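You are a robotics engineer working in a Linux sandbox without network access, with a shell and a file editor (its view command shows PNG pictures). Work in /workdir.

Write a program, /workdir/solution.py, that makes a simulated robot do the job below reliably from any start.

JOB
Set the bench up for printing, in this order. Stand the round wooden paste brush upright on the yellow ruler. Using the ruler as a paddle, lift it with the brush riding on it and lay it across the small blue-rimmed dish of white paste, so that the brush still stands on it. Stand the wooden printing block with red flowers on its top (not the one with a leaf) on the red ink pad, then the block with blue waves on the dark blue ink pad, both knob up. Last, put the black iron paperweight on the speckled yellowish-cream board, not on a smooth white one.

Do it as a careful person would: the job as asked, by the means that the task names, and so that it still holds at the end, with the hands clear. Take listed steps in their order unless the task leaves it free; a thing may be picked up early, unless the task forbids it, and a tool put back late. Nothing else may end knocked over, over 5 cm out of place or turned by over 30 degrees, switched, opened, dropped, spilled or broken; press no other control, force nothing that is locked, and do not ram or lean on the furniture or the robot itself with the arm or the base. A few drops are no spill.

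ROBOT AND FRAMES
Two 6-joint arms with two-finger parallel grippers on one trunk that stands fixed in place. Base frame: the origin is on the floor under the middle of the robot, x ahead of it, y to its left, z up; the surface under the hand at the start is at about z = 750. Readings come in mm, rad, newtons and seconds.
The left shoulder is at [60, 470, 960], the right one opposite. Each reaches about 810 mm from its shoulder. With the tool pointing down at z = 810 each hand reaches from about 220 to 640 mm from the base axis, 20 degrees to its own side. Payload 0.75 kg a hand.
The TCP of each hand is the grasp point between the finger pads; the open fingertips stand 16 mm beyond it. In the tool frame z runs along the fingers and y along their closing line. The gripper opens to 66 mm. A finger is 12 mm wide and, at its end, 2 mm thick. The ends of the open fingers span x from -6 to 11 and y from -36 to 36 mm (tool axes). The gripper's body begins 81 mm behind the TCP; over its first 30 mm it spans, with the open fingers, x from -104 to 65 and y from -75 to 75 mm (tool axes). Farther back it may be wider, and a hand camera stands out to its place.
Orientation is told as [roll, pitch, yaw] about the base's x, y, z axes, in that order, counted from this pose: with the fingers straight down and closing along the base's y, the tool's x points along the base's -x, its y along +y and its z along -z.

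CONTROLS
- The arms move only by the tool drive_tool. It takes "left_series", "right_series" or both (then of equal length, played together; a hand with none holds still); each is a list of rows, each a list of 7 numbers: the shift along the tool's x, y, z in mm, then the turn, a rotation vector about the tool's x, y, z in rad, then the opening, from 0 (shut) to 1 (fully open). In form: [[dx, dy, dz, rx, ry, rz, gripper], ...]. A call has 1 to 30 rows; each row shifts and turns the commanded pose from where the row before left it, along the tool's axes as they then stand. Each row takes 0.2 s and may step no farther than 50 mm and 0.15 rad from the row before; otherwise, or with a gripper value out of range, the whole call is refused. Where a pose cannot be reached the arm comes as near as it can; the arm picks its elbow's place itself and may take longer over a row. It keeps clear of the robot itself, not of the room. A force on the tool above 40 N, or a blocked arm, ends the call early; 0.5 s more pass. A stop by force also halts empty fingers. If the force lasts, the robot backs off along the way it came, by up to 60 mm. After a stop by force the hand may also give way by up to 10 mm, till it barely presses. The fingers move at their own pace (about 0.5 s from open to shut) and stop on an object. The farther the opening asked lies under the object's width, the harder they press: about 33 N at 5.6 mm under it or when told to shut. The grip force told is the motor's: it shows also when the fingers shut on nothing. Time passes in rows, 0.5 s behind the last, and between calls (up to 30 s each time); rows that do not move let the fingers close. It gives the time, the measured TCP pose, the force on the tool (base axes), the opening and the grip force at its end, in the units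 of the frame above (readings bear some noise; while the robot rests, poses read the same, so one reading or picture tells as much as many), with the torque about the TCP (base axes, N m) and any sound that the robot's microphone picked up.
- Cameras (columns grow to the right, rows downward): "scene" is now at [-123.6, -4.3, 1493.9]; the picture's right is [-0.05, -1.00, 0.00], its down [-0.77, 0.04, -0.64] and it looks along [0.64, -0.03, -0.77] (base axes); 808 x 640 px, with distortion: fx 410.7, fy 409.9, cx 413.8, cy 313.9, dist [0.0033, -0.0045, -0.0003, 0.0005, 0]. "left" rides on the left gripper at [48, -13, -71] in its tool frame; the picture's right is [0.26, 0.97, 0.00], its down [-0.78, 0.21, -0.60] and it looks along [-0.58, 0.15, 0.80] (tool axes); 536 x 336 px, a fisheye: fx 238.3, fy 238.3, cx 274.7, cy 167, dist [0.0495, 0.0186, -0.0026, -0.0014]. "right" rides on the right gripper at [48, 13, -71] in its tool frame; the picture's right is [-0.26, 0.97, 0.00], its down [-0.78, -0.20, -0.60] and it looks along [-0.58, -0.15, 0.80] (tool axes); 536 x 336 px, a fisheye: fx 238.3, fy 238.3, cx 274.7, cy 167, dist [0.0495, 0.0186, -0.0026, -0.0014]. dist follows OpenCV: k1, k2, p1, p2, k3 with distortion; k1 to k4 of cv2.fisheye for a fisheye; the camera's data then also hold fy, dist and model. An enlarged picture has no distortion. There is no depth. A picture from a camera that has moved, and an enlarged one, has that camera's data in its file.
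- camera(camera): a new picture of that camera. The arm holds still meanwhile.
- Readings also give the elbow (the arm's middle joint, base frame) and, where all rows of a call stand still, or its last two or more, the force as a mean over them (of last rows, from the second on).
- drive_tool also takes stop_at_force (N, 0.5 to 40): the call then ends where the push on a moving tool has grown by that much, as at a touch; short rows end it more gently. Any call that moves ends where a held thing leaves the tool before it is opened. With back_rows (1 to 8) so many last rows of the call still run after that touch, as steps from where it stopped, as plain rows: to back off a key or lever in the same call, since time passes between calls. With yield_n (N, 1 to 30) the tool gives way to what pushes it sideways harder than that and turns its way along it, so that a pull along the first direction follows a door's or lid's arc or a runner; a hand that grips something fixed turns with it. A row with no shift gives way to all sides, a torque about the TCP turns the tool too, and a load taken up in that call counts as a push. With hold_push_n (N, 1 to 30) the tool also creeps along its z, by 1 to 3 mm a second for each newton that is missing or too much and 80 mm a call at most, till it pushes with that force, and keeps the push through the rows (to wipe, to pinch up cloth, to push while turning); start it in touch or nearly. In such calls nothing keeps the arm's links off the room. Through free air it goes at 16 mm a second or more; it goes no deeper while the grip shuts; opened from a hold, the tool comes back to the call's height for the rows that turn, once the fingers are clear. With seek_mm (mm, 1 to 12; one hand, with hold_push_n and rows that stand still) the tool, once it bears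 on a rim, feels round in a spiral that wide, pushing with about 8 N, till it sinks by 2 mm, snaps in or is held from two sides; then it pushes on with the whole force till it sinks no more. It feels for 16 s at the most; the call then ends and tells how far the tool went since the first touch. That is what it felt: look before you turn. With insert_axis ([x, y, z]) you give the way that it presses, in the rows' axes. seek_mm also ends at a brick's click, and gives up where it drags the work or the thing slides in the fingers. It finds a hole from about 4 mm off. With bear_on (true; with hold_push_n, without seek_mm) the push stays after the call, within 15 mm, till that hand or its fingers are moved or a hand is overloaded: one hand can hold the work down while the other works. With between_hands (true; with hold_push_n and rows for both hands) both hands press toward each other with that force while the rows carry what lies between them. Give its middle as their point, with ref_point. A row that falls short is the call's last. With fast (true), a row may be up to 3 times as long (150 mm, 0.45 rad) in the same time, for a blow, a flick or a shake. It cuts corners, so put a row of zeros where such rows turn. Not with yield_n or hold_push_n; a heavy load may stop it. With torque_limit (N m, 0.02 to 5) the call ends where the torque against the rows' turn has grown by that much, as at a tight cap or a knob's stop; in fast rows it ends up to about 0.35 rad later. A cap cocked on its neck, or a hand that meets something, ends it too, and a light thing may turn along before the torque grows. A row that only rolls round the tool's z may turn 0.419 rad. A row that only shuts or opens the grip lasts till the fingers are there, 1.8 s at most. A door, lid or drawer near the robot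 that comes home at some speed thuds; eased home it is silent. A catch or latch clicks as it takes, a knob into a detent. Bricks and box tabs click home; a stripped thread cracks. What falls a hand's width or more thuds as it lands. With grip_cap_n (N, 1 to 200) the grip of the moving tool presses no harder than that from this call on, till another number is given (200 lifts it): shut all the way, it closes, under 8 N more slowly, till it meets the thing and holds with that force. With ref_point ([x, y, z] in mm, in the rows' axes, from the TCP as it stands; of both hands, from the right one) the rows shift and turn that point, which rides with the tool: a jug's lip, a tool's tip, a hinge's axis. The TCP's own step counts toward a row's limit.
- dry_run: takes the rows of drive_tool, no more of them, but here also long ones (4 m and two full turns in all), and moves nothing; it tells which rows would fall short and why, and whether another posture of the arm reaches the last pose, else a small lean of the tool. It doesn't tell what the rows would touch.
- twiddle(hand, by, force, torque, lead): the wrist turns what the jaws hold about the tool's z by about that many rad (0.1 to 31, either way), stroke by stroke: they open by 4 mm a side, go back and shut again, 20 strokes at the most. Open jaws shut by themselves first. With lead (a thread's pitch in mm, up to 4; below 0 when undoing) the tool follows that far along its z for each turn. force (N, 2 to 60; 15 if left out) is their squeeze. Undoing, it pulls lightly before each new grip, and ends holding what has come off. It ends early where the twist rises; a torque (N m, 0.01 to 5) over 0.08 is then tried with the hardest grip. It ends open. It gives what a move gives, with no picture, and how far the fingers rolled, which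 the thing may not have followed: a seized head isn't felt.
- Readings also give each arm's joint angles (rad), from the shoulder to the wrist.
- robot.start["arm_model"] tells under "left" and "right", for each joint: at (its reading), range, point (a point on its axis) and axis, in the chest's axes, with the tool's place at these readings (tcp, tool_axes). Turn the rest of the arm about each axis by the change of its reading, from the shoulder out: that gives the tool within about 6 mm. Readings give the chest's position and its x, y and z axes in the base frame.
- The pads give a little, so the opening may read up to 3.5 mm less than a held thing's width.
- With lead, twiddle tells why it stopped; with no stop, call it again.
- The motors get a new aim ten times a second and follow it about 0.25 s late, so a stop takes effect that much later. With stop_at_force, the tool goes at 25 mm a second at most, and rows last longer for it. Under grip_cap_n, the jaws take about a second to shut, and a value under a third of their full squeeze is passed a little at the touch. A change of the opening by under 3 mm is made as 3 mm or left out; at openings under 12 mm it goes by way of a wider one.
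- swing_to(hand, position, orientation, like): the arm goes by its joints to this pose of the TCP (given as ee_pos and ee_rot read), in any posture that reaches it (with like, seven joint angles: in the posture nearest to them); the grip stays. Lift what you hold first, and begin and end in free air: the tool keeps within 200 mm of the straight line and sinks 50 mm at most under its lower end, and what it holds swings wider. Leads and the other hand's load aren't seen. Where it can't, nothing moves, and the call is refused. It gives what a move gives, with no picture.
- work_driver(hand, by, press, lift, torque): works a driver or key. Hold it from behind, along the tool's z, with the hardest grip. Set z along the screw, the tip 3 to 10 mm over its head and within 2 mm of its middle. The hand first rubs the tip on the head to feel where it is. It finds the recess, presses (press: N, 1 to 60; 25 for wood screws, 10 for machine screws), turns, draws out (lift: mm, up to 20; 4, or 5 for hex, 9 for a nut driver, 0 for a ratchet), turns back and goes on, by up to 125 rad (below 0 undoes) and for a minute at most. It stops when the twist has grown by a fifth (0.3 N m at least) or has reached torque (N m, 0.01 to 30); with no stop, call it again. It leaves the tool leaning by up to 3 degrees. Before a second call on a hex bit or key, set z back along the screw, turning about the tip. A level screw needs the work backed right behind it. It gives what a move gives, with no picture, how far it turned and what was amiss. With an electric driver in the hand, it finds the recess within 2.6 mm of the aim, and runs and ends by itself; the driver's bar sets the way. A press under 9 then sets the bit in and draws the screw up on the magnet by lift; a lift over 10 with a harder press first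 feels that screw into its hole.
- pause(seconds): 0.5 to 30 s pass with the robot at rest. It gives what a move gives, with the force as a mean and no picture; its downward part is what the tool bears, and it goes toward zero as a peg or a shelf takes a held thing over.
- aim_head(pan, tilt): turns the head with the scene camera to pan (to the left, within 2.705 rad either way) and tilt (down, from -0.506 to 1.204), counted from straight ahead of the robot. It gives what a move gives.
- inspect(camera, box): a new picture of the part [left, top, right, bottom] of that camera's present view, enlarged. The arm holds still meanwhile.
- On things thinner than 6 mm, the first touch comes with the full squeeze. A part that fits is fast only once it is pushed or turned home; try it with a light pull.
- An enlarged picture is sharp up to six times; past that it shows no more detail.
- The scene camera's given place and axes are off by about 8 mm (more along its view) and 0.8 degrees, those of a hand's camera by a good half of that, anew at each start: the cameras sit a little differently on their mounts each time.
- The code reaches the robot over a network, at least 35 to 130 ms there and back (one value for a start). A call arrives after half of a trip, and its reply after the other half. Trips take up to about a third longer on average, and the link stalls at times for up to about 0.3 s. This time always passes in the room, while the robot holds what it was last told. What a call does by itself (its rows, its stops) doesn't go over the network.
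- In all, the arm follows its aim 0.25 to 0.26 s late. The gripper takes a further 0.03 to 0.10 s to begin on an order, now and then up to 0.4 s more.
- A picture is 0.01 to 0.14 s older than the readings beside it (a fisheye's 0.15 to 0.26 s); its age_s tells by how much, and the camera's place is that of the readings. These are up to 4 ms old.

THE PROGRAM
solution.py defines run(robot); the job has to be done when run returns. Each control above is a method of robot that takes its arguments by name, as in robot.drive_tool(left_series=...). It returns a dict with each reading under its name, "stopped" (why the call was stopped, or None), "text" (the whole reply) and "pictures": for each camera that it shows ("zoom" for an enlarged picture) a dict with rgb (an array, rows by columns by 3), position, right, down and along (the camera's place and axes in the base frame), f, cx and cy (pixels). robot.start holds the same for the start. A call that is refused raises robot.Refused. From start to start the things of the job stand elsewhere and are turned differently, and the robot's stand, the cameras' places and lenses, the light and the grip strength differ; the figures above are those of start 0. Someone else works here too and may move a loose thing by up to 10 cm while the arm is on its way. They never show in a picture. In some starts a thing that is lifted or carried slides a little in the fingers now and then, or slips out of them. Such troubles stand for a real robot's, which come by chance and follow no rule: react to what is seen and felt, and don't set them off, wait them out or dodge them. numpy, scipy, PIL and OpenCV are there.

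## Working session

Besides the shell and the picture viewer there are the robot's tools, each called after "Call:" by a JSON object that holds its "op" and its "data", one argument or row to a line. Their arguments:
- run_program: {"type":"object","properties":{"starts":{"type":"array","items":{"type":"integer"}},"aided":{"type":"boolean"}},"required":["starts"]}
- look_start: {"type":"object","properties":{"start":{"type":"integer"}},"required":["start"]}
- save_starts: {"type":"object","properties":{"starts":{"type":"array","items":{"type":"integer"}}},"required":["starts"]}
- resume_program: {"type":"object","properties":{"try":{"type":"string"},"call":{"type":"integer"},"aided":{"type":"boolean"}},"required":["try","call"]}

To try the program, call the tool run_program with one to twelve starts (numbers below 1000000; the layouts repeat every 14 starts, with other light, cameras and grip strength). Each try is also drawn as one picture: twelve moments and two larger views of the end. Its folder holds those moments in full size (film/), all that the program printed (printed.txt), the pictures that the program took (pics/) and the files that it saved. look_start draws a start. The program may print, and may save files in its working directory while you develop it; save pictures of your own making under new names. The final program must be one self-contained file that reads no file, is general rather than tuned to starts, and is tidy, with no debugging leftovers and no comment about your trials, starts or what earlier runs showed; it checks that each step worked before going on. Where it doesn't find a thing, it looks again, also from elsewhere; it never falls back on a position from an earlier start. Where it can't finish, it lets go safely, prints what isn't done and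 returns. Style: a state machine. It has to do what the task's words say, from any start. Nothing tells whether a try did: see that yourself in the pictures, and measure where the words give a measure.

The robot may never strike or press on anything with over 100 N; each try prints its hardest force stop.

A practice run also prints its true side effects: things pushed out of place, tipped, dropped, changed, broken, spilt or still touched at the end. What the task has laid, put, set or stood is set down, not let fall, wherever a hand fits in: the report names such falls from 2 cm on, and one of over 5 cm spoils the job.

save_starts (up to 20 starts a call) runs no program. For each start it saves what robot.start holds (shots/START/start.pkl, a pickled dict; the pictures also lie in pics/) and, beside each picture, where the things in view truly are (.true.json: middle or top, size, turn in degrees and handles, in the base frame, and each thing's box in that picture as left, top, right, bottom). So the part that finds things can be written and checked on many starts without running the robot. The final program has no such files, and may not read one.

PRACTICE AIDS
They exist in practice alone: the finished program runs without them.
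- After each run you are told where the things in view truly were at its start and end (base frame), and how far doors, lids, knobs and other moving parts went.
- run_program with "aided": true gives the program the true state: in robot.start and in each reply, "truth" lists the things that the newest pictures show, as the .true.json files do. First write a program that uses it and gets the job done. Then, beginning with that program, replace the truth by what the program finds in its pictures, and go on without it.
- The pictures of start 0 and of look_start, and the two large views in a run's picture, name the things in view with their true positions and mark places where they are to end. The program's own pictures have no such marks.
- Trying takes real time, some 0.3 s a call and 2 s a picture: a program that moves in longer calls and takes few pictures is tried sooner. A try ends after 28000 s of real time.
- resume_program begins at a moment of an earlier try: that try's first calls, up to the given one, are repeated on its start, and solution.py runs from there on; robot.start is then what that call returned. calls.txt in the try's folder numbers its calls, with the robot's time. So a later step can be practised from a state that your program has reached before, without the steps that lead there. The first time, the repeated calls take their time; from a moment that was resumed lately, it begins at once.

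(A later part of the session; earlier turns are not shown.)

```bash
cd /workdir; cat src/a_head.py src/b_things.py src/c_vision.py
```

```text
"""Set the bench up for printing.

The program is a state machine (class Job). It finds the things with the head
camera, measures the errors of both arms and of all cameras against them, and
then takes up the first step of the job that does not hold, until all do.

Lengths are in mm and angles in rad. A pose is a 4x4 matrix in the base frame.
"""
import itertools
from collections import Counter, defaultdict
from dataclasses import dataclass, field, replace

import cv2
import numpy as np
from scipy import ndimage
from scipy.spatial.transform import Rotation

TABLE = 750.0
UP = np.array([0.0, 0.0, 1.0])
CELL = 4.0
BENCH = np.stack(np.meshgrid(np.arange(140, 800, CELL), np.arange(-680, 680, CELL), [TABLE],
                             indexing="ij"), -1)[:, :, 0]
SPOTS = BENCH[15:-20:2, ::2].reshape(-1, 3)


# ------------------------------------------------------------------ geometry

def turn(vector):
    """Rotation matrix of a rotation vector."""
    return cv2.Rodrigues(np.asarray(vector, float))[0]


def turn_vector(rotation):
    return Rotation.from_matrix(rotation).as_rotvec()


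def pose_of(position, rotation):
    pose = np.eye(4)
    pose[:3, :3], pose[:3, 3] = rotation, position
    return pose


def level_pose(position, yaw):
    return pose_of(position, turn(UP * yaw))


def shifted(pose, shift):
    return pose_of(pose[:3, 3] + shift, pose[:3, :3])


def nudged(pose, change):
    """The pose shifted by change[:3] and turned on the spot by change[3:]."""
    return pose_of(pose[:3, 3] + change[:3], turn(change[3:]) @ pose[:3, :3])


def change_between(start, end):
    """The inverse of nudged."""
    return np.r_[end[:3, 3] - start[:3, 3], turn_vector(end[:3, :3] @ start[:3, :3].T)]


def placed(pose, points):
    return np.asarray(points, float) @ pose[:3, :3].T + pose[:3, 3]


def seen_from(pose, points):
    return (np.asarray(points, float) - pose[:3, 3]) @ pose[:3, :3]


def yaw_of(pose):
    return np.arctan2(pose[1, 0], pose[0, 0])


def wrapped(angle, period=2 * np.pi):
    return (angle + period / 2) % period - period / 2


def unit(vectors):
    return vectors / np.maximum(np.linalg.norm(vectors, axis=-1, keepdims=True), 1e-9)


def heading(angle):
    return np.stack([np.cos(angle), np.sin(angle), np.zeros_like(angle)], -1)


FINGERS_DOWN = np.diag([-1.0, 1.0, -1.0])


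def tool_pose(position, yaw, lean=0.0):
    """A hand that faces toward yaw, its fingers tipped forward from straight down by lean."""
    return pose_of(position, turn(UP * yaw) @ turn([0, -lean, 0]) @ FINGERS_DOWN)



# -------------------------------------------------------------------- things

# Brightness, redness and blueness, as logarithms of the ratio to the bench's wood.
PALETTE = {
    "wood": (0.0, 0.0, 0.01), "shade": (-0.5, 0.02, -0.03), "stain": (-0.2, 0.2, 0.06),
    "amber": (-0.3, 0.12, -0.24), "brown": (-0.6, 0.39, -0.17), "red": (-1.0, 0.9, 0.17),
    "yellow": (0.3, -0.17, -0.36), "cream": (0.4, -0.23, 0.21), "white": (0.42, -0.25, 0.41),
    "wave": (0.03, -0.25, 0.41), "blue": (-0.42, -0.32, 0.57), "navy": (-0.95, -0.31, 0.83),
    "grey": (-0.38, -0.16, 0.35), "dark": (-0.95, -0.11, 0.29), "green": (-0.45, -0.85, 0.1),
    "unseen": (9.0, 9.0, 9.0),
}


def colours(names):
    """A table that tells for each label whether it is one of these colours."""
    return np.isin(list(PALETTE), names.split())


def box(half_x, half_y, z, step=9.0):
    """Points along a level rectangle, and their outward normals."""
    points, normals = [], []
    for sign in (1, -1):
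        for x in np.linspace(4 - half_x, half_x - 4, int(2 * half_x / step) + 1):
            points.append([x, sign * half_y, z])
            normals.append([0, sign, 0])
        for y in np.linspace(4 - half_y, half_y - 4, int(2 * half_y / step) + 1):
            points.append([sign * half_x, y, z])
            normals.append([sign, 0, 0])
    return np.array([points, normals], float)


def arc(radius, z, first=-np.pi, last=np.pi, count=24):
    """Points along a level arc, and their outward normals."""
    normals = heading(first + (last - first) * (np.arange(count) + 0.5) / count)
    return np.array([normals * radius + UP * z, normals])


def lattice(xs, ys, zs):
    return np.array(list(itertools.product(xs, ys, zs)), float)


def patch(half_x, half_y, z, count_x=7, count_y=7):
    return lattice(np.linspace(-half_x, half_x, count_x), np.linspace(-half_y, half_y, count_y), [z])


def slab(half_x, half_y, top):
    return patch(half_x, half_y, top, int(half_x / 5) + 2, int(half_y / 5) + 2)


def drum(radius, top):
    return np.vstack([arc(radius, top)[0], arc(radius / 2, top, count=8)[0]])


@dataclass
class Grip:
    height: float
    width: float
    opening: float
    beyond: float = 0.0     # how far beyond the TCP the pads meet the thing


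@dataclass(eq=False)
class Thing:
    """A thing of the job. Its origin is the middle of its foot; a round one's x faces the viewer."""

    name: str
    period: float           # the turn after which it looks the same; 0 for a round thing
    face: str               # the colours inside its outline
    contrast: tuple         # weights of red, green and blue that make that face stand out
    outline: np.ndarray     # points and normals
    marks: list             # (colours, points, weight): what it looks like; the face comes first
    parts: list             # the tops of its convex parts, the one at its foot first
    cover: str              # colours that may lie over it; the robot is dark
    seat: float = 0.0       # the height at which another thing stands on it
    grip: Grip = None
    pose: np.ndarray = None
    change: np.ndarray = field(default_factory=lambda: np.zeros(6))

    @property
    def position(self):
        return self.pose[:3, 3]

    def pose_in(self, view):
        pose = nudged(self.pose, self.change)
        if self.period:
            return pose
        return level_pose(pose[:3, 3], np.arctan2(*(view.pose[:3, 3] - pose[:3, 3])[1::-1]))

    def covers(self, points, margin=0.0):
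        """Whether the points lie over its foot, widened by the margin."""
        local, half = seen_from(self.pose, points)[..., :2], self.parts[0][:, :2].max(0) + margin
        if self.period:
            return (np.abs(local) < half).all(-1)
        return np.linalg.norm(local, axis=-1) < half[0]


def flat_marks(face, half_x, half_y, z, counts=(7, 7)):
    return [(face, patch(half_x - 4, half_y - 4, z, *counts), 1.0),
            (face, box(half_x + 6, half_y + 6, z, 16)[0], -1.0)]


def ink_pad(name, face, contrast, cover):
    return Thing(name, np.pi / 2, face, contrast, box(48.3, 48.3, 16, 11), flat_marks(face, 48, 48, 16),
                 [slab(54, 54, 18)], "dark brown stain white " + cover, seat=18)


def printing_block(name, period, face, contrast, marks):
    marks += [(face, box(39, 39, 24, 12)[0], -0.6), ("brown stain", patch(6, 6, 58, 3, 3), 0.2),
              ("brown red " + face, box(33, 33, 12, 12)[0], 0.2)]
    return Thing(name, period, face, contrast, box(32.6, 32.6, 23.6, 8), marks,
                 [slab(33, 33, 24), drum(15, 73)], "dark brown", grip=Grip(62, 30, 56))


def known_things():
    """The things of the job, each after those that it can stand on."""
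    white, blue = (0, 0, 1), (-1, 0, 1)
    flowers = np.vstack([arc(13, 24, count=10)[0] + [-9, 7, 0], arc(7, 24, count=8)[0] + [16.5, -16, 0],
                         arc(1.5, 24, count=4)[0] + [21, 18, 0]])
    bristles = np.vstack([arc(21, z, -1.2, 1.2, 9)[0] for z in (5, 11, 17)])
    handle = np.vstack([arc(20, 32, -1, 1, 6)[0], lattice([8], [-6, 6], [55, 65, 75])])
    ferrule_edge = arc(20, 25, -1.1, 1.1, 10) * [[[1]], [[-1]]]
    return [
        Thing("dish", 0, "white cream wave", white, arc(46.1, 22, count=36),
              [("white cream wave", arc(40, 22, count=32)[0], 0.8), ("blue wave navy grey", arc(48.2, 22)[0], 0.2),
               ("white cream wave", arc(55, 22)[0], -1.0)], [drum(50, 22)], "dark yellow amber", seat=22),
        ink_pad("red pad", "red", (0.7, -1.4, 0.35), "cream"),
        ink_pad("blue pad", "navy", blue, "wave grey"),
        Thing("cream board", np.pi, "cream white", white, box(58.2, 65.7, 2, 13),
              [("cream white", patch(54, 61, 2), 0.5), ("cream", patch(54, 61, 2), 0.5),
               ("cream white", box(65, 73, 2, 16)[0], -0.5)],
              [slab(60.5, 68, 2)], "dark grey", seat=2),
        Thing("ruler", np.pi, "yellow", (-1.3, 2.6, -1.3), box(156, 17.15, 2.3, 9),
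              flat_marks("yellow", 156, 17, 2.3, (32, 3)), [slab(156, 17, 3)], "dark amber", seat=3, grip=Grip(16, 34, 48)),
        printing_block("flower block", 2 * np.pi, "cream white", white,
                       [("cream white", box(30, 30, 24, 8)[0], 0.35), ("red", flowers, 0.25)]),
        printing_block("wave block", np.pi / 2, "wave blue grey", blue,
                       [("wave blue grey", patch(28, 28, 24), 0.6)]),
        Thing("paperweight", 0, "dark grey", (-0.7, 0, 0),
              np.hstack([arc(28, 1, -1.5, 1.5, 14), arc(28, 11, 1.7, 2.7, 5), arc(28, 11, -2.7, -1.7, 5)]),
              [("dark grey", drum(24, 7), 0.7), ("dark", arc(24, 7)[0], 0.3), ("dark grey", arc(38, 7)[0], -0.8)],
              [drum(28, 20), drum(11, 40)], "", grip=Grip(31, 21, 48, 7)),
        Thing("brush", 0, "dark grey", (-0.7, 0, 0), np.hstack([arc(22, 0, -1.5, 1.5, 16), ferrule_edge]),
              [("dark grey", bristles, 0.65), ("amber", handle, 0.35), ("dark grey", handle, -0.5),
               ("dark grey", arc(29, 0, -1.8, 1.8, 12)[0], -0.7)],
              [drum(22, 40), drum(13, 94)], "", grip=Grip(70, 25, 52)),
    ]


# -------------------------------------------------------------------- seeing

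def camera_pose(picture):
    axes = np.transpose([picture["right"], picture["down"], picture["along"]])
    return pose_of(picture["position"], Rotation.from_matrix(axes).as_matrix())


@dataclass(eq=False)
class Camera:
    """A camera with its measured errors: those of its mount, and the bloom of edges in pixels."""

    name: str
    arm: object = None
    mount: np.ndarray = field(default_factory=lambda: np.zeros(6))
    bloom: np.ndarray = field(default_factory=lambda: np.zeros(1))


class View:
    """A fisheye or an enlarged picture, with the place of its camera and a colour for each pixel."""

    def __init__(self, camera, picture):
        self.camera, self.told = camera, camera_pose(picture)
        self.rgb = picture["rgb"].astype(np.float32)
        self.focal = np.array([picture["f"], picture.get("fy", picture["f"])])
        self.centre = np.array([picture["cx"], picture["cy"]])
        self.fisheye = picture["dist"] if picture.get("model") == "fisheye" else None
        self.joints = camera.arm.joints() - camera.arm.offsets if camera.arm else None
        self.slack = np.zeros(6)
        self.update()
        self.labels = self.sort_colours()

    def update(self):
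        """Place the camera by the errors as they are known now; slack is this picture's own."""
        arm, error = self.camera.arm, self.camera.mount + self.slack
        told = arm.pose_at(self.joints + arm.offsets) @ arm.lens if arm else self.told
        self.pose = told @ nudged(np.eye(4), error)

    def project(self, points):
        local = seen_from(self.pose, points)
        if self.fisheye is None:
            return local[..., :2] / np.maximum(local[..., 2:], 1.0) * self.focal + self.centre
        off = np.maximum(np.linalg.norm(local[..., :2], axis=-1, keepdims=True), 1e-9)
        angle = np.minimum(np.arctan2(off, local[..., 2:]), 1.45)
        bent = angle * np.polyval([*self.fisheye[::-1], 1], angle ** 2)
        return local[..., :2] * bent / off * self.focal + self.centre

    def sort_colours(self):
        distance = (self.pose[2, 3] - TABLE) / max(0.5, -self.pose[2, 2])
        smooth = cv2.GaussianBlur(self.rgb, (0, 0), 1.4 * self.focal[0] / distance) + 8
        red, green, blue = np.moveaxis(np.log(smooth), -1, 0)
        tone = np.dstack([green, red - green, blue - green])
        bench = self.read(tone, self.project(BENCH[::3, ::3]), np.nan).reshape(-1, 3)
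        wooden = (bench[:, 1] > 0.11) & (bench[:, 1] < 0.5) & (bench[:, 2] < -0.22)
        tone -= np.median(bench[wooden], axis=0) if wooden.any() else 0
        weights = np.array([0.16, 1, 1], np.float32)
        distances = [(tone - np.float32(colour)) ** 2 @ weights for colour in PALETTE.values()]
        return np.argmin(distances, axis=0).astype(np.uint8)

    @staticmethod
    def read(image, pixels, outside):
        column, row = np.moveaxis(np.rint(pixels).astype(int), -1, 0)
        inside = (column >= 0) & (column < image.shape[1]) & (row >= 0) & (row < image.shape[0])
        values = image[row * inside, column * inside]
        values[~inside] = outside
        return values

    def labels_at(self, points):
        return self.read(self.labels, self.project(points), len(PALETTE) - 1)

    def hide(self, points):
        """Mark as unseen what lies behind a convex body."""
        hull = cv2.convexHull(np.rint(self.project(points)).astype(np.int32))
        cv2.fillConvexPoly(self.labels, hull, len(PALETTE) - 1)


def labels_for(thing, view, places, points):
    """The colours at the thing's points, were it at each of the places (x, y, z, yaw)."""
    yaw = places[:, 3] if thing.period else np.arctan2(*(view.pose[:3, 3] - places[:, :3]).T[1::-1])
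    ahead, left = heading(yaw)[:, None], heading(yaw + np.pi / 2)[:, None]
    x, y, z = points.T[:, None, :, None]
    return view.labels_at(places[:, None, :3] + x * ahead + y * left + z * UP)


def likeness(thing, view, places):
    """How much the picture looks like the thing at each place: 1 at the best, 0.5 where all is hidden."""
    score = np.zeros(len(places))
    for names, points, weight in thing.marks:
        worth = np.where(colours(names), 1.0, 0.5 * (weight > 0) * colours("unseen " + thing.cover))
        score += weight * worth[labels_for(thing, view, places, points)].mean(1)
    return score


def hidden_share(thing, view):
    labels = view.labels_at(placed(thing.pose_in(view), thing.marks[0][1]))
    return colours("unseen " + thing.cover)[labels].mean()


def search(thing, view, spots, height_at):
    """The pose in which the thing fits the picture best, starting from these spots, and how well."""
    def with_heights(places):
        places[:, 2] = height_at(places[:, :3])
        return places

    names, face, _ = thing.marks[0]
    places = with_heights(np.c_[spots, np.zeros(len(spots))])
    probes = face[::len(face) // 16] * [min(1, 45 / face[:, 0].max()), 1, 1]
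    places = places[colours(names)[labels_for(thing, view, places, probes)].mean(1) > 0.08]
    if not len(places):
        return None, 0.0
    turn_step = 9 / thing.parts[0][:, 0].max()
    yaws = np.arange(0, thing.period, turn_step) if thing.period else [0.0]
    batches = [places + [0, 0, 0, yaw] for yaw in yaws]
    steps = np.insert(lattice([-1, 0, 1], [-1, 0, 1], [-1, 0, 1] if thing.period else [0]), 2, 0, axis=1)
    for size, kept in ((4.0, 100), (3.0, 30), (2.0, 10), (1.0, 10), (0.0, 1)):
        scores = np.concatenate([likeness(thing, view, batch) for batch in batches])
        best = np.vstack(batches)[np.argsort(-scores)[:kept]]
        batches = [with_heights(place + steps * size * [1, 1, 0, turn_step / 8]) for place in best]
    return level_pose(best[0, :3], best[0, 3]), scores.max()


def speckled(thing, view):
    """Whether the yellowness of the thing's top varies over a few millimetres."""
    pixels = view.project(placed(thing.pose, patch(50, 56, thing.seat, 101, 113))).reshape(101, 113, 2)
    top = np.log(cv2.remap(view.rgb, pixels.astype(np.float32), None, cv2.INTER_LINEAR) + 8)
    fine, coarse = (cv2.GaussianBlur(top[..., 2] - top[..., 1], (0, 0), width) for width in (1.2, 4))
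    return np.median(np.abs(fine - coarse)) > 0.0055


class Sighting:
    """The edges of a thing in a picture, sought within reach pixels of where they are expected."""

    def __init__(self, view, thing, reach):
        self.view, self.thing = view, thing
        pose = thing.pose_in(view)
        points, normals = placed(pose, thing.outline[0]), thing.outline[1] @ pose[:3, :3].T
        pixels = view.project(points)
        along = unit(view.project(points + np.cross(pose[:3, 2], normals)) - pixels)
        across = along[:, ::-1] * [1, -1]
        across *= np.sign(((view.project(points + normals) - pixels) * across).sum(1, keepdims=True))
        steps = np.arange(-reach - 2, reach + 2.01, 0.5)
        grid = (pixels[:, None, None] + across[:, None, None] * steps[:, None, None]
                + along[:, None, None] * np.arange(-2, 3)[:, None]).astype(np.float32)
        samples = cv2.remap(view.rgb, grid.reshape(len(points), -1, 2), None, cv2.INTER_LINEAR,
                            borderMode=cv2.BORDER_REPLICATE)
        profiles = (samples.reshape(len(points), -1, 5, 3) @ np.array(thing.contrast, float)).mean(2)
        slopes = -ndimage.gaussian_filter1d(profiles, 1.6, axis=1, order=1)[:, 4:-4]
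        peak = slopes.argmax(1).clip(1, slopes.shape[1] - 2)
        before, top, after = (slopes[np.arange(len(peak)), peak + k] for k in (-1, 0, 1))
        between = np.clip((before - after) / np.minimum(before - 2 * top + after, -1e-9) / 2, -1, 1)
        found = pixels + across * (steps[4 + peak] + between / 2)[:, None]
        inner, outer = (view.read(view.labels, view.project(points + normals * mm) + found - pixels,
                                  len(PALETTE) - 1) for mm in (-3, 7))
        good = colours(thing.face)[inner] & ~colours("unseen dark")[outer] & (top > 1.2)
        self.points, self.pixels, self.across = thing.outline[0][good], found[good], across[good]

    def misses(self):
        expected = self.view.project(placed(self.thing.pose_in(self.view), self.points))
        return ((expected - self.pixels) * self.across).sum(1) + self.view.camera.bloom

    def share(self, within=1.5):
        """The part of the outline that was found where it is expected."""
        return (np.abs(self.misses()) < within).sum() / len(self.thing.outline[0])

    def depends_on(self, array):
        camera = self.view.camera
        return any(array is own for own in (self.thing.change, self.view.slack, camera.mount, camera.bloom,
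                                            camera.arm and camera.arm.offsets, camera.arm and camera.arm.footing))


def adjust(sightings, unknowns, noise, rounds=3):
    """Robust least squares on edges with that noise in pixels.

    The unknowns are pairs of an array, which is changed in place, and the spreads of its entries.
    """
    def misses(some):
        for view in {sighting.view for sighting in some}:
            view.update()
        return np.concatenate([sighting.misses() for sighting in some] + [[]]) / noise

    free = [(array, k, spread) for array, spreads in unknowns for k, spread in enumerate(spreads) if spread]
    counts = [len(sighting.points) for sighting in sightings]
    for _ in range(rounds):
        now, slopes = misses(sightings), np.zeros((len(free), sum(counts)))
        for row, (array, k, spread) in zip(slopes, free):
            touched = [sighting.depends_on(array) for sighting in sightings]
            edges = np.repeat(touched, counts)
            array[k] += spread / 1000
            row[edges] = (misses(list(itertools.compress(sightings, touched))) - now[edges]) * 1000
            array[k] -= spread / 1000
        weighted = slopes * 0.3 / (1 + now ** 2)
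        prior = np.array([array[k] / spread for array, k, spread in free])
        step = np.linalg.solve(weighted @ slopes.T + np.eye(len(free)), weighted @ now + prior)
        for (array, k, spread), amount in zip(free, step):
            array[k] -= amount * spread
    misses(sightings)


def level_freedom(thing, spread):
    return thing.change, [spread, spread, 0, 0, 0, spread / 100 if thing.period else 0]


def accept_change(thing):
    thing.pose = nudged(thing.pose, thing.change)
    thing.change[:] = 0


def refine(thing, view):
    """Fit the thing's place to its edges. Tells the part of its outline that then fits."""
    scale = view.focal[0] / np.linalg.norm(thing.position - view.pose[:3, 3])
    for reach in (6 * scale, 3 * scale, 1.5 * scale):
        sighting = Sighting(view, thing, np.ceil(max(reach, 2)))
        adjust([sighting], [level_freedom(thing, 10)], max(0.5, reach / 5))
    accept_change(thing)
    return sighting.share(max(1.0, scale))


def register(view, things):
    """Find a hand picture's own error from the things in it."""
    near = [thing for thing in things if np.linalg.norm(thing.position - view.pose[:3, 3]) < 450]
    pivot, best = np.array([0, 0, -100.0]), (-np.inf, view.slack)
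    tests = []
    for thing in near:
        pose = thing.pose_in(view)
        tests += [(colours(thing.face), placed(pose, thing.outline[0] + thing.outline[1] * mm), sign)
                  for mm, sign in ((-6, 1), (6, -1))]
    start = view.pose
    for angles in lattice(*[np.arange(-0.15, 0.151, 0.025)] * 3):
        slack = np.r_[np.cross(pivot, angles), angles]
        view.pose = start @ nudged(np.eye(4), slack)
        score = sum(sign * face[view.labels_at(points)].sum() for face, points, sign in tests)
        best = max(best, (score, slack), key=lambda pair: pair[0])
    view.slack[:] = best[1]
    view.update()
    for reach in (10, 6, 4, 3):
        sightings = [Sighting(view, thing, reach) for thing in near]
        adjust(sightings, [(view.slack, [30] * 3 + [0.15] * 3)], reach / 5)
    return [sighting for sighting in sightings if sighting.share() > 0.2]


def fit_errors(head_views, hand_views, things):
    """Fit the errors of the arms and cameras, and the things' places, to all the pictures at once.

    Tells whether enough edges then fit for each camera.
    """
    sightings = [sighting for view in hand_views for sighting in register(view, things)]
    sightings += [Sighting(view, thing, 4) for view in head_views for thing in things]
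    cameras = list({view.camera: None for view in head_views + hand_views})
    unknowns = [level_freedom(thing, 30) for thing in things]
    for camera in cameras:
        unknowns += [(camera.bloom, [0.5]), (camera.mount, [5 if camera.arm else 10] * 3 + [0.008] * 3)]
        if camera.arm:
            unknowns += [(camera.arm.offsets, [0.02, 0.012, 0.012, 0.05, 0.025, 0.05]),
                         (camera.arm.footing, [4, 4, 4, 0.005, 0.005, 0])]
    for view in hand_views:
        view.slack[:] = 0
    for noise in (20, 4):
        adjust(sightings, unknowns, noise, 2)
    unknowns += [(view.slack, [0.3] * 3 + [0.001] * 3) for view in hand_views]
    for reach in (4, 3):
        adjust(sightings, unknowns, reach / 5, 2)
        sightings = [Sighting(old.view, old.thing, reach) for old in sightings if len(old.points)]
    adjust(sightings, unknowns, 0.5, 2)
    for thing in things:
        accept_change(thing)
    fitting = Counter()
    for sighting in sightings:
        fitting[sighting.view.camera] += (np.abs(sighting.misses()) < 1).sum()
    note("  fit", [fitting[camera] for camera in cameras], sum(len(s.points) for s in sightings))
    return len(cameras) == 3 and min(fitting[camera] for camera in cameras) > 120
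```

```bash
cd /workdir; cat src/d_arm.py src/e_plan.py
```

```text
# ---------------------------------------------------------------------- arms

class Interrupted(Exception):
    """A step cannot go on as planned."""


def hand_parts(gap):
    """Points on the tapering fingers, their rail, the camera and the bracket opposite, in the tool frame."""
    depths = np.linspace(0, 1, 13)
    finger = np.vstack([lattice([-7 - 15 * d, 0, 9 + 15 * d], [gap / 2, gap / 2 + 3 + 35 * d], [16 - 97 * d])
                        for d in depths])
    rail = lattice(np.linspace(-40, 40, 6), np.linspace(-75, 75, 11), [-81, -130])
    lens = lattice([50, 65], [-30, -15, 0, 15, 30], [-68, -110])
    bracket = lattice(np.linspace(-104, -44, 5), [-26, -13, 0, 13, 26], [-90, -140])
    return [finger, finger * [1, -1, 1], rail, lens, bracket]


class Arm:
    """One arm. Its poses and joint angles are true ones: the readings plus the measured errors.

    It moves between stances: the bearing, radius and height of the TCP about the shoulder,
    the hand's twist from facing outward, and its lean. The joints are soft and stick, so
    every command leads the aim by the sag and by the friction of the way each joint is going.
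    """

    JOINTS = [0, 1, 3, 4, 5, 6]
    OPENING = 66.0
    SLOP = np.array([2, 1.5, 2, 4, 4, 8]) / 1000
    RISE = np.array([0, 0, 1.0, 0, 0])

    def __init__(self, robot, side):
        self.robot, self.side, self.reading = robot, side, robot.start
        model, chest = robot.start["arm_model"][side], np.array(robot.start["chest position"])
        self.zero, self.limits = (np.array(model[key])[self.JOINTS] for key in ("at", "range"))
        self.pivots = np.array(model["point"])[self.JOINTS] + chest
        self.axes = unit(np.array(model["axis"])[self.JOINTS])
        axes = Rotation.from_matrix(np.transpose(model["tool_axes"])).as_matrix()
        self.tool = pose_of(model["tcp"] + chest, axes)
        self.shoulder = self.pivots[1]
        self.wrist = seen_from(self.tool, self.pivots[4])
        self.lens = np.linalg.inv(self.read_pose()) @ camera_pose(robot.start["pictures"][side])
        self.rest = np.array([0.28 * np.sign(self.shoulder[1]), 250, TABLE + 250, 0, 0])
        self.offsets, self.footing = np.zeros(6), np.zeros(6)
        self.way = np.zeros(6)          # for each joint, from -1 (last went down) to 1 (up)
        self.trim = np.zeros((2, 6))    # learnt lead for going down and for going up
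        self.command, self.gap_asked = self.read_pose(), self.OPENING
        self.aim, self.stance = self.joints(), self.stance_of(self.command)

    # kinematics

    def forward(self, joints):
        """The tool's pose by the arm's model, with a point on each joint's axis and the axes."""
        chain, pivots, axes = np.eye(4), [], []
        for pivot, axis, angle in zip(self.pivots, self.axes, joints - self.zero):
            pivots.append(placed(chain, pivot))
            axes.append(chain[:3, :3] @ axis)
            rotation = turn(axis * angle)
            chain = chain @ pose_of(pivot - rotation @ pivot, rotation)
        return chain @ self.tool, np.array(pivots), np.array(axes)

    def inverse(self, pose, joints):
        """The joint angles near the given ones at which the model reaches the pose."""
        weights = np.array([1, 1, 1, 200, 200, 200.0])
        for _ in range(60):
            now, pivots, axes = self.forward(joints)
            miss = change_between(now, pose) * weights
            if np.abs(miss).max() < 0.01:
                return joints
            jacobian = np.c_[np.cross(axes, now[:3, 3] - pivots), axes] * weights
            step = np.linalg.solve(jacobian @ jacobian.T + 0.1 * np.eye(6), jacobian @ miss)
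            joints = joints + step * min(1.0, 0.3 / np.abs(step).max())
        raise Interrupted(f"the {self.side} arm cannot reach there")

    def base(self):
        """Takes the model's poses to true ones: the arm stands off by its footing."""
        return nudged(level_pose(self.shoulder, 0), self.footing) @ level_pose(-self.shoulder, 0)

    def pose_at(self, joints):
        return self.base() @ self.forward(joints)[0]

    def joints_for(self, stance, near):
        return self.inverse(np.linalg.inv(self.base()) @ self.pose_for(stance), near)

    def pose_for(self, stance):
        bearing, radius, height, twist, lean = stance
        position = [*(self.shoulder + radius * heading(bearing))[:2], height]
        return tool_pose(position, bearing + twist, lean)

    def stance_of(self, pose):
        x, y, _ = pose[:3, 3] - self.shoulder
        bearing, yaw = np.arctan2(y, x), np.arctan2(-pose[0, 1], pose[1, 1])
        lean = np.arctan2(pose[:3, 2] @ heading(yaw), -pose[2, 2])
        return np.array([bearing, np.hypot(x, y), pose[2, 3], wrapped(yaw - bearing), lean])

    def stretch(self, pose):
        """The distance from the shoulder to the wrist."""
        return np.linalg.norm(placed(pose, self.wrist) - self.shoulder)

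    # readings

    def read(self, name):
        return np.array(self.reading[f"{self.side}_{name}"])

    def read_pose(self):
        rotation = Rotation.from_euler("xyz", self.read("ee_rot")).as_matrix() @ FINGERS_DOWN
        return pose_of(self.read("ee_pos"), rotation)

    def joints(self):
        return self.inverse(self.read_pose(), self.read("joint angles")[self.JOINTS]) + self.offsets

    def pose(self):
        return self.pose_at(self.joints())

    def gap(self):
        return float(self.read("finger_gap"))

    def parts(self):
        """Points round each convex part of the hand and the forearm."""
        pose, pivots, _ = self.forward(self.joints())
        cube = lattice(*[[-35, 35]] * 3)
        links = [np.vstack([cube + start, cube + end])
                 for start, end in ((placed(pose, [0, 0, -130]), pivots[4]), (pivots[4], pivots[3]))]
        return [placed(self.pose(), part) for part in hand_parts(self.gap())] + links

    # motion

    def led(self, joints):
        """The pose to command so that the joints come to these angles."""
        out = np.linalg.norm((self.forward(joints)[1][4] - self.shoulder)[:2])
        sag = np.array([0, -0.051 * out, -6, 0, 0, 0]) / 1000
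        friction = np.array([1.5, 4.8 + 0.033 * out, 8, 3.3, 4.8, 1.5]) / 1000
        trim = self.trim[0] + (self.trim[1] - self.trim[0]) * (1 + self.way) / 2
        return self.forward(joints - self.offsets + sag + friction * self.way + trim)[0]

    def rows(self, commands):
        steps = [np.linalg.inv(before) @ after for before, after in zip([self.command] + commands, commands)]
        series = [[*change_between(np.eye(4), step).tolist(), self.gap_asked / self.OPENING] for step in steps]
        return {f"{self.side}_series": series}

    def drive(self, commands):
        for first in range(0, len(commands), 30):
            some = commands[first:first + 30]
            try:
                self.reading = self.robot.drive_tool(**self.rows(some))
                self.command, trouble = some[-1], self.reading["stopped"]
            except self.robot.Refused as refusal:
                self.reading, trouble = self.robot.pause(seconds=0.5), str(refusal)
            if trouble:
                self.command = self.read_pose()
                self.aim_here()
                raise Interrupted(trouble)

    def aim_here(self):
        self.aim, self.stance, self.way = self.joints(), self.stance_of(self.pose()), np.zeros(6)

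    def can_follow(self, stances):
        """Whether the arm gets through these stances, clear of its limits and of the robot."""
        joints, commands = self.aim, []
        try:
            for start, end in zip([self.stance] + stances, stances):
                for stance in np.linspace(start, end, 4)[1:]:
                    joints = self.joints_for(stance, joints)
                    room = np.r_[joints - self.offsets - self.limits[:, 0], self.limits[:, 1] - joints + self.offsets]
                    if room.min() < 0.05 or joints[4] < 0.25:
                        return False
                    commands.append(self.led(joints))
            return "fall short" not in self.robot.dry_run(**self.rows(commands))["text"]
        except (Interrupted, self.robot.Refused):
            return False

    def swing_to_rest(self):
        """Go to the rest stance by the joints; this also sets the commanded pose exactly."""
        self.way, self.trim = np.zeros(6), np.zeros((2, 6))
        joints = self.joints_for(self.rest, self.zero)
        command = self.led(joints)
        angles = Rotation.from_matrix(command[:3, :3] @ FINGERS_DOWN).as_euler("xyz")
        try:
            self.reading = self.robot.swing_to(hand=self.side, position=command[:3, 3].tolist(),
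                                               orientation=angles.tolist())
        except self.robot.Refused as refusal:
            raise Interrupted(str(refusal))
        self.command, self.aim, self.stance = command, joints, self.rest

    def move(self, goal, speed):
        """Go to a stance, easing in and out; speed is the mean one, in mm/s."""
        start, commands = self.stance, []
        turned = np.hypot(goal[0] + goal[3] - start[0] - start[3], goal[4] - start[4])
        span = max(np.linalg.norm((goal - start)[:3] * [max(start[1], goal[1]), 1, 1]), 330 * turned)
        for share in np.linspace(0, 1, int(span / (0.2 * speed)) + 3)[1:]:
            self.stance = start + (goal - start) * share * share * (3 - 2 * share)
            joints = self.joints_for(self.stance, self.aim)
            self.way = np.clip(self.way + (joints - self.aim) / 0.0015, -1, 1)
            self.aim = joints
            commands.append(self.led(joints))
        self.drive(commands)

    def rise(self, height, speed):
        self.move(self.stance + self.RISE * height, speed)

    def settle(self, tolerance=1.5):
        """Work off what the last move fell short by. Tells how far off the tool is left."""
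        for rounds_left in range(5, -1, -1):
            miss = self.aim - self.joints()
            change = change_between(self.pose(), self.pose_at(self.aim))
            off = max(np.linalg.norm(change[:3]), 130 * np.linalg.norm(change[3:]))
            note("      s", round(off, 1), (miss * 1000).round(), self.way.round(1))
            if off < tolerance or not rounds_left:
                return off
            wrong = np.abs(miss) > self.SLOP
            self.trim += 0.8 * miss * wrong * [self.way < -0.5, self.way > 0.5]
            self.way = np.where(wrong, np.sign(miss), self.way)
            self.drive([self.led(self.aim)] * 2)

    def lower_to_touch(self, expected):
        """Go down in small steps till the tool stops following. Tells the height where it did."""
        lag = self.pose()[2, 3] - self.stance[2]
        while self.stance[2] > expected - 14:
            self.rise(-2, 30)
            height = self.pose()[2, 3]
            note("    touch", round(height - expected, 1), round(height - self.stance[2] - lag, 1))
            if height - self.stance[2] - lag > (3.5 if height < expected + 3 else 7):
                return height
        raise Interrupted("nothing is felt under the hand")

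    def relax(self):
        """Stay where the tool is and stop pressing."""
        self.aim_here()
        self.drive([self.led(self.aim)] * 2)

    def set_gap(self, gap):
        self.gap_asked = min(gap, self.OPENING)
        self.drive([self.command] * 3)
        return self.gap()


# ------------------------------------------------------------------ planning

PLATE_FRONT, PLATE_TOP = 180.0, 838.0       # the plate that the arms stand on
TRAVEL = TABLE + 150                        # the TCP's height above everything that is set up
REACH = 580.0                               # from shoulder to wrist, short of a straight elbow
TWIST = 2.9
MARGINS = (4, 12, 24)


def solid(thing):
    """Points round each convex part of a thing where it stands."""
    return [placed(thing.pose, np.vstack([part, part * [1, 1, 0]])) for part in thing.parts]


def cells(points):
    index = np.rint((points[..., :2] - BENCH[0, 0, :2]) / CELL).astype(np.int32)
    return np.clip(index, 0, np.array(BENCH.shape[:2], np.int32) - 1)


def clutter_in(views, things):
    """The heights to assume over the bench for the robot's plate and for all that is not known."""
    foreign = np.zeros(BENCH.shape[:2], bool)
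    for view in views:
        for thing in things:
            for part in solid(thing):
                view.hide(part)
        foreign |= colours("white wave blue navy grey dark green yellow")[view.labels_at(BENCH + 10 * UP)]
    heights = TABLE + 38.0 * ndimage.binary_opening(foreign, np.ones((4, 4)))
    heights[BENCH[..., 0] <= PLATE_FRONT] = PLATE_TOP
    return heights


class Ground:
    """The height of what stands on the bench, widened by each of the margins."""

    def __init__(self, clutter, things):
        heights = clutter.astype(np.float32)
        for thing in things:
            for part in solid(thing):
                top = np.zeros_like(heights)
                cv2.fillConvexPoly(top, cv2.convexHull(cells(part)[:, ::-1].copy()), float(part[:, 2].max()))
                heights = np.maximum(heights, top)
        sizes = [(2 * int(margin / CELL) + 1,) * 2 for margin in MARGINS]
        self.heights = np.dstack([cv2.dilate(heights, cv2.getStructuringElement(cv2.MORPH_ELLIPSE, size))
                                  for size in sizes])

    def overlap(self, points):
        """For each margin, how deep the points reach into the ground; 0 or less where they do not."""
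        rows, columns = cells(points).T
        return (self.heights[rows, columns] - np.maximum(points[:, 2:], TABLE)).max(0)


def grips(thing, arm):
    """Ways to take a thing: the tool's pose in the thing's frame, and a cost."""
    if thing.name == "ruler":
        # Its edges are pinched with upright fingers, beside the brush and outside the dish.
        for along, side, yaw in itertools.product((95, 110, 125, 142), (1, -1), (0, np.pi)):
            yield tool_pose([along * side, 0, thing.grip.height], yaw), (along - 95) / 25
        return
    bearing = arm.stance_of(thing.pose)[0]
    for lean, twist in itertools.product(np.arange(0, 1.1, 0.15), np.arange(-1.6, 1.7, 0.4)):
        pose = tool_pose(thing.position + UP * thing.grip.height, bearing + twist, lean)
        pose = pose @ level_pose(-UP * thing.grip.beyond, 0)
        yield np.linalg.inv(thing.pose) @ pose, 1.5 * lean


def goals_on(thing, support):
    """Poses for a thing on the middle of a support, and a cost: a square one is best set square."""
    middle, square = support.position + UP * support.seat, thing.period and support.period
    for step in range(0, 360, 5 if thing.name == "ruler" else 15):
        yield 2.0 * bool(square and step % 90), level_pose(middle, yaw_of(support.pose) + np.radians(step))


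def goals_on_bench(wish):
    """Poses on the bare bench; the nearer to the wished point, the cheaper."""
    places = np.vstack([lattice(range(270, 471, 40), range(-300, 301, 60), [TABLE]), [*wish[:2], TABLE]])
    for place, step in itertools.product(places, range(0, 360, 30)):
        yield np.linalg.norm((place - wish)[:2]) / 40, level_pose(place, np.radians(step))


@dataclass
class Plan:
    arm: Arm
    thing: Thing
    support: Thing          # None for the bare bench
    grip: np.ndarray        # the tool's pose in the thing's frame
    goal: np.ndarray = None
    route: list = None      # the stances between the take and the set-down

    def stance_at(self, pose):
        return self.arm.stance_of(pose @ self.grip)


class Planner:
    """Chooses the hand, the grip, the final turn and the route for moving one thing."""

    def __init__(self, arms, things, clutter, thing, support):
        self.arms, self.thing, self.support = arms, thing, support
        others = [other for other in things if other is not thing]
        staying = [other for other in others if not stands_on(other, thing)]
        self.before, self.after = Ground(clutter, others), Ground(clutter, staying)
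        self.around = Ground(clutter, [other for other in staying if other is not support])
        self.foot, self.hand = thing.parts[0] * [1, 1, 0], np.vstack(hand_parts(thing.grip.opening))

    def hand_cost(self, plan, pose, ground):
        """The cost of the hand's stance with the thing at a pose; infinite where it does not work."""
        arm, tool = plan.arm, pose @ plan.grip
        stretch, twist = arm.stretch(tool), abs(arm.stance_of(tool)[3])
        raised = arm.stretch(shifted(tool, UP * (TRAVEL - tool[2, 3])))
        if stretch > REACH or raised > REACH + 18 or twist > TWIST:
            return np.inf
        touches = ground.overlap(placed(tool, self.hand)) > 0
        if touches[0]:
            return np.inf
        return (max(0, stretch - 490) / 40) ** 2 + 0.3 * twist + touches @ [0, 3, 1]

    def goal_cost(self, goal):
        """The cost of the room left round the thing; it should not even hang over anything."""
        foot = placed(goal, self.foot)
        if self.around.overlap(foot)[0] > 0:
            return np.inf
        return (self.around.overlap(foot * [1, 1, 0]) > 0) @ [6, 3, 1.5]

    def find_route(self, plan):
        """Give the plan the lowest way round or over what stands between. Tells its cost."""
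        arm, source, first = plan.arm, self.thing.pose, []
        under_plate = PLATE_FRONT + 25 - placed(source, self.foot)[:, 0].min()
        if under_plate > 0:
            first = [plan.stance_at(shifted(source, [out, 0, 12])) for out in (0, under_plate)]
            source = shifted(source, [under_plate, 0, 0])
        start, end = plan.stance_at(source), plan.stance_at(plan.goal)
        moving = np.vstack(hand_parts(self.thing.grip.width) + [seen_from(plan.grip, self.foot)])
        moving = moving[placed(arm.pose_for(start), moving)[:, 2] < start[2] + 110]
        middle, turned = (source + plan.goal)[:3, 3] / 2, end[0] + end[3] - start[0] - start[3]
        vias = lattice(*[[0, -70, 70, -140, 140]] * 2, [0, -0.5, 0.5] if self.thing.name == "ruler" else [0])
        detours = np.linalg.norm(vias * [0.01, 0.01, 1], axis=1)
        best, lowest = np.inf, max(start[2], end[2]) + 12
        for detour, (x, y, early) in cheapest(zip(detours, vias)):
            if detour + (lowest - start[2]) / 15 >= best:
                break
            via = plan.stance_at(level_pose(middle + [x, y, 0], yaw_of(source) + (0.5 + early) * turned))
            corners = np.array([start, via, end] if detour else [start, end])
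            corners[:, 2] = TABLE
            poses = [arm.pose_for(stance) for leg in zip(corners, corners[1:]) for stance in np.linspace(*leg, 18)]
            swept = np.vstack([placed(shifted(pose, UP * (lowest - TABLE)), moving) for pose in poses])
            corners[:, 2] = lowest + max(0, self.after.overlap(swept)[1] + 12)
            lift = corners[0, 2] - start[2]
            cost = detour + lift / 15 + 4 * (lift > 52)
            if cost < best and all(arm.stretch(arm.pose_for(c)) < REACH + 10 and abs(c[3]) < TWIST for c in corners):
                best, plan.route = cost, first + list(corners)
        return best

    def takes(self):
        for arm in self.arms:
            for grip, cost in grips(self.thing, arm):
                yield cost, Plan(arm, self.thing, self.support, grip)

    def endings(self, plan, goals):
        """The plan with each goal that works, and the cost."""
        for cost, goal in goals:
            cost += self.hand_cost(plan, goal, self.after)
            if cost < np.inf:
                yield cost, replace(plan, goal=goal)

    def free(self, goals):
        return [pair for pair in ((cost + self.goal_cost(goal), goal) for cost, goal in goals) if pair[0] < np.inf]

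    def best(self, goals, held=None):
        """The cheapest plan that the arm can follow, or None. A plan under way keeps its grip."""
        goals, sorts = cheapest(self.free(goals))[:150], defaultdict(list)
        for cost, take in [(0, replace(held, support=self.support))] if held else self.takes():
            cost += 0 if held else self.hand_cost(take, self.thing.pose, self.before)
            for more, plan in self.endings(take, goals if cost < np.inf else []):
                turned = wrapped(yaw_of(plan.goal) - yaw_of(self.thing.pose))
                sort = plan.arm, round(plan.grip[0, 3] / 150), round(turned / 0.4)
                sorts[sort].append((cost + more + 0.3 * abs(turned), plan))
        varied = cheapest(choice for sort in sorts.values() for choice in cheapest(sort)[:2])[:30]
        for cost, plan in cheapest((cost + self.find_route(plan), plan) for cost, plan in varied):
            start, end = plan.stance_at(self.thing.pose), plan.stance_at(plan.goal)
            before = [] if held else [at_travel(start), start]
            if cost < np.inf and plan.arm.can_follow(before + plan.route + [end, at_travel(end)]):
                note("  plan", plan.arm.side, round(cost, 1), start, end, "lift", round(plan.route[-1][2] - start[2]), len(plan.route), "stretch", round(plan.arm.stretch(plan.arm.pose_for(start))), round(plan.arm.stretch(plan.arm.pose_for(end))), "d", plan.grip[0, 3].round())
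                return plan
        return None

    def stopovers(self):
        """Poses on the bench from which one hand can take the thing on to its support, and the cost."""
        goals = self.free(goals_on(self.thing, self.support))
        onward = cheapest((cost + more, plan) for cost, take in self.takes()
                          for more, plan in cheapest(self.endings(take, goals))[:1])[:12]
        for cost, stop in self.free(goals_on_bench(self.thing.position)) if onward else []:
            yield cost / 3 + min(more + self.hand_cost(plan, stop, self.before) for more, plan in onward), stop


def cheapest(choices):
    return sorted(choices, key=lambda choice: choice[0])


def at_travel(stance):
    return stance + Arm.RISE * max(0, TRAVEL - stance[2])


def stands_on(thing, support):
    return bool(support.seat and abs(thing.position[2] - support.position[2] - support.seat) < 0.5
                and support.covers(thing.position))
```

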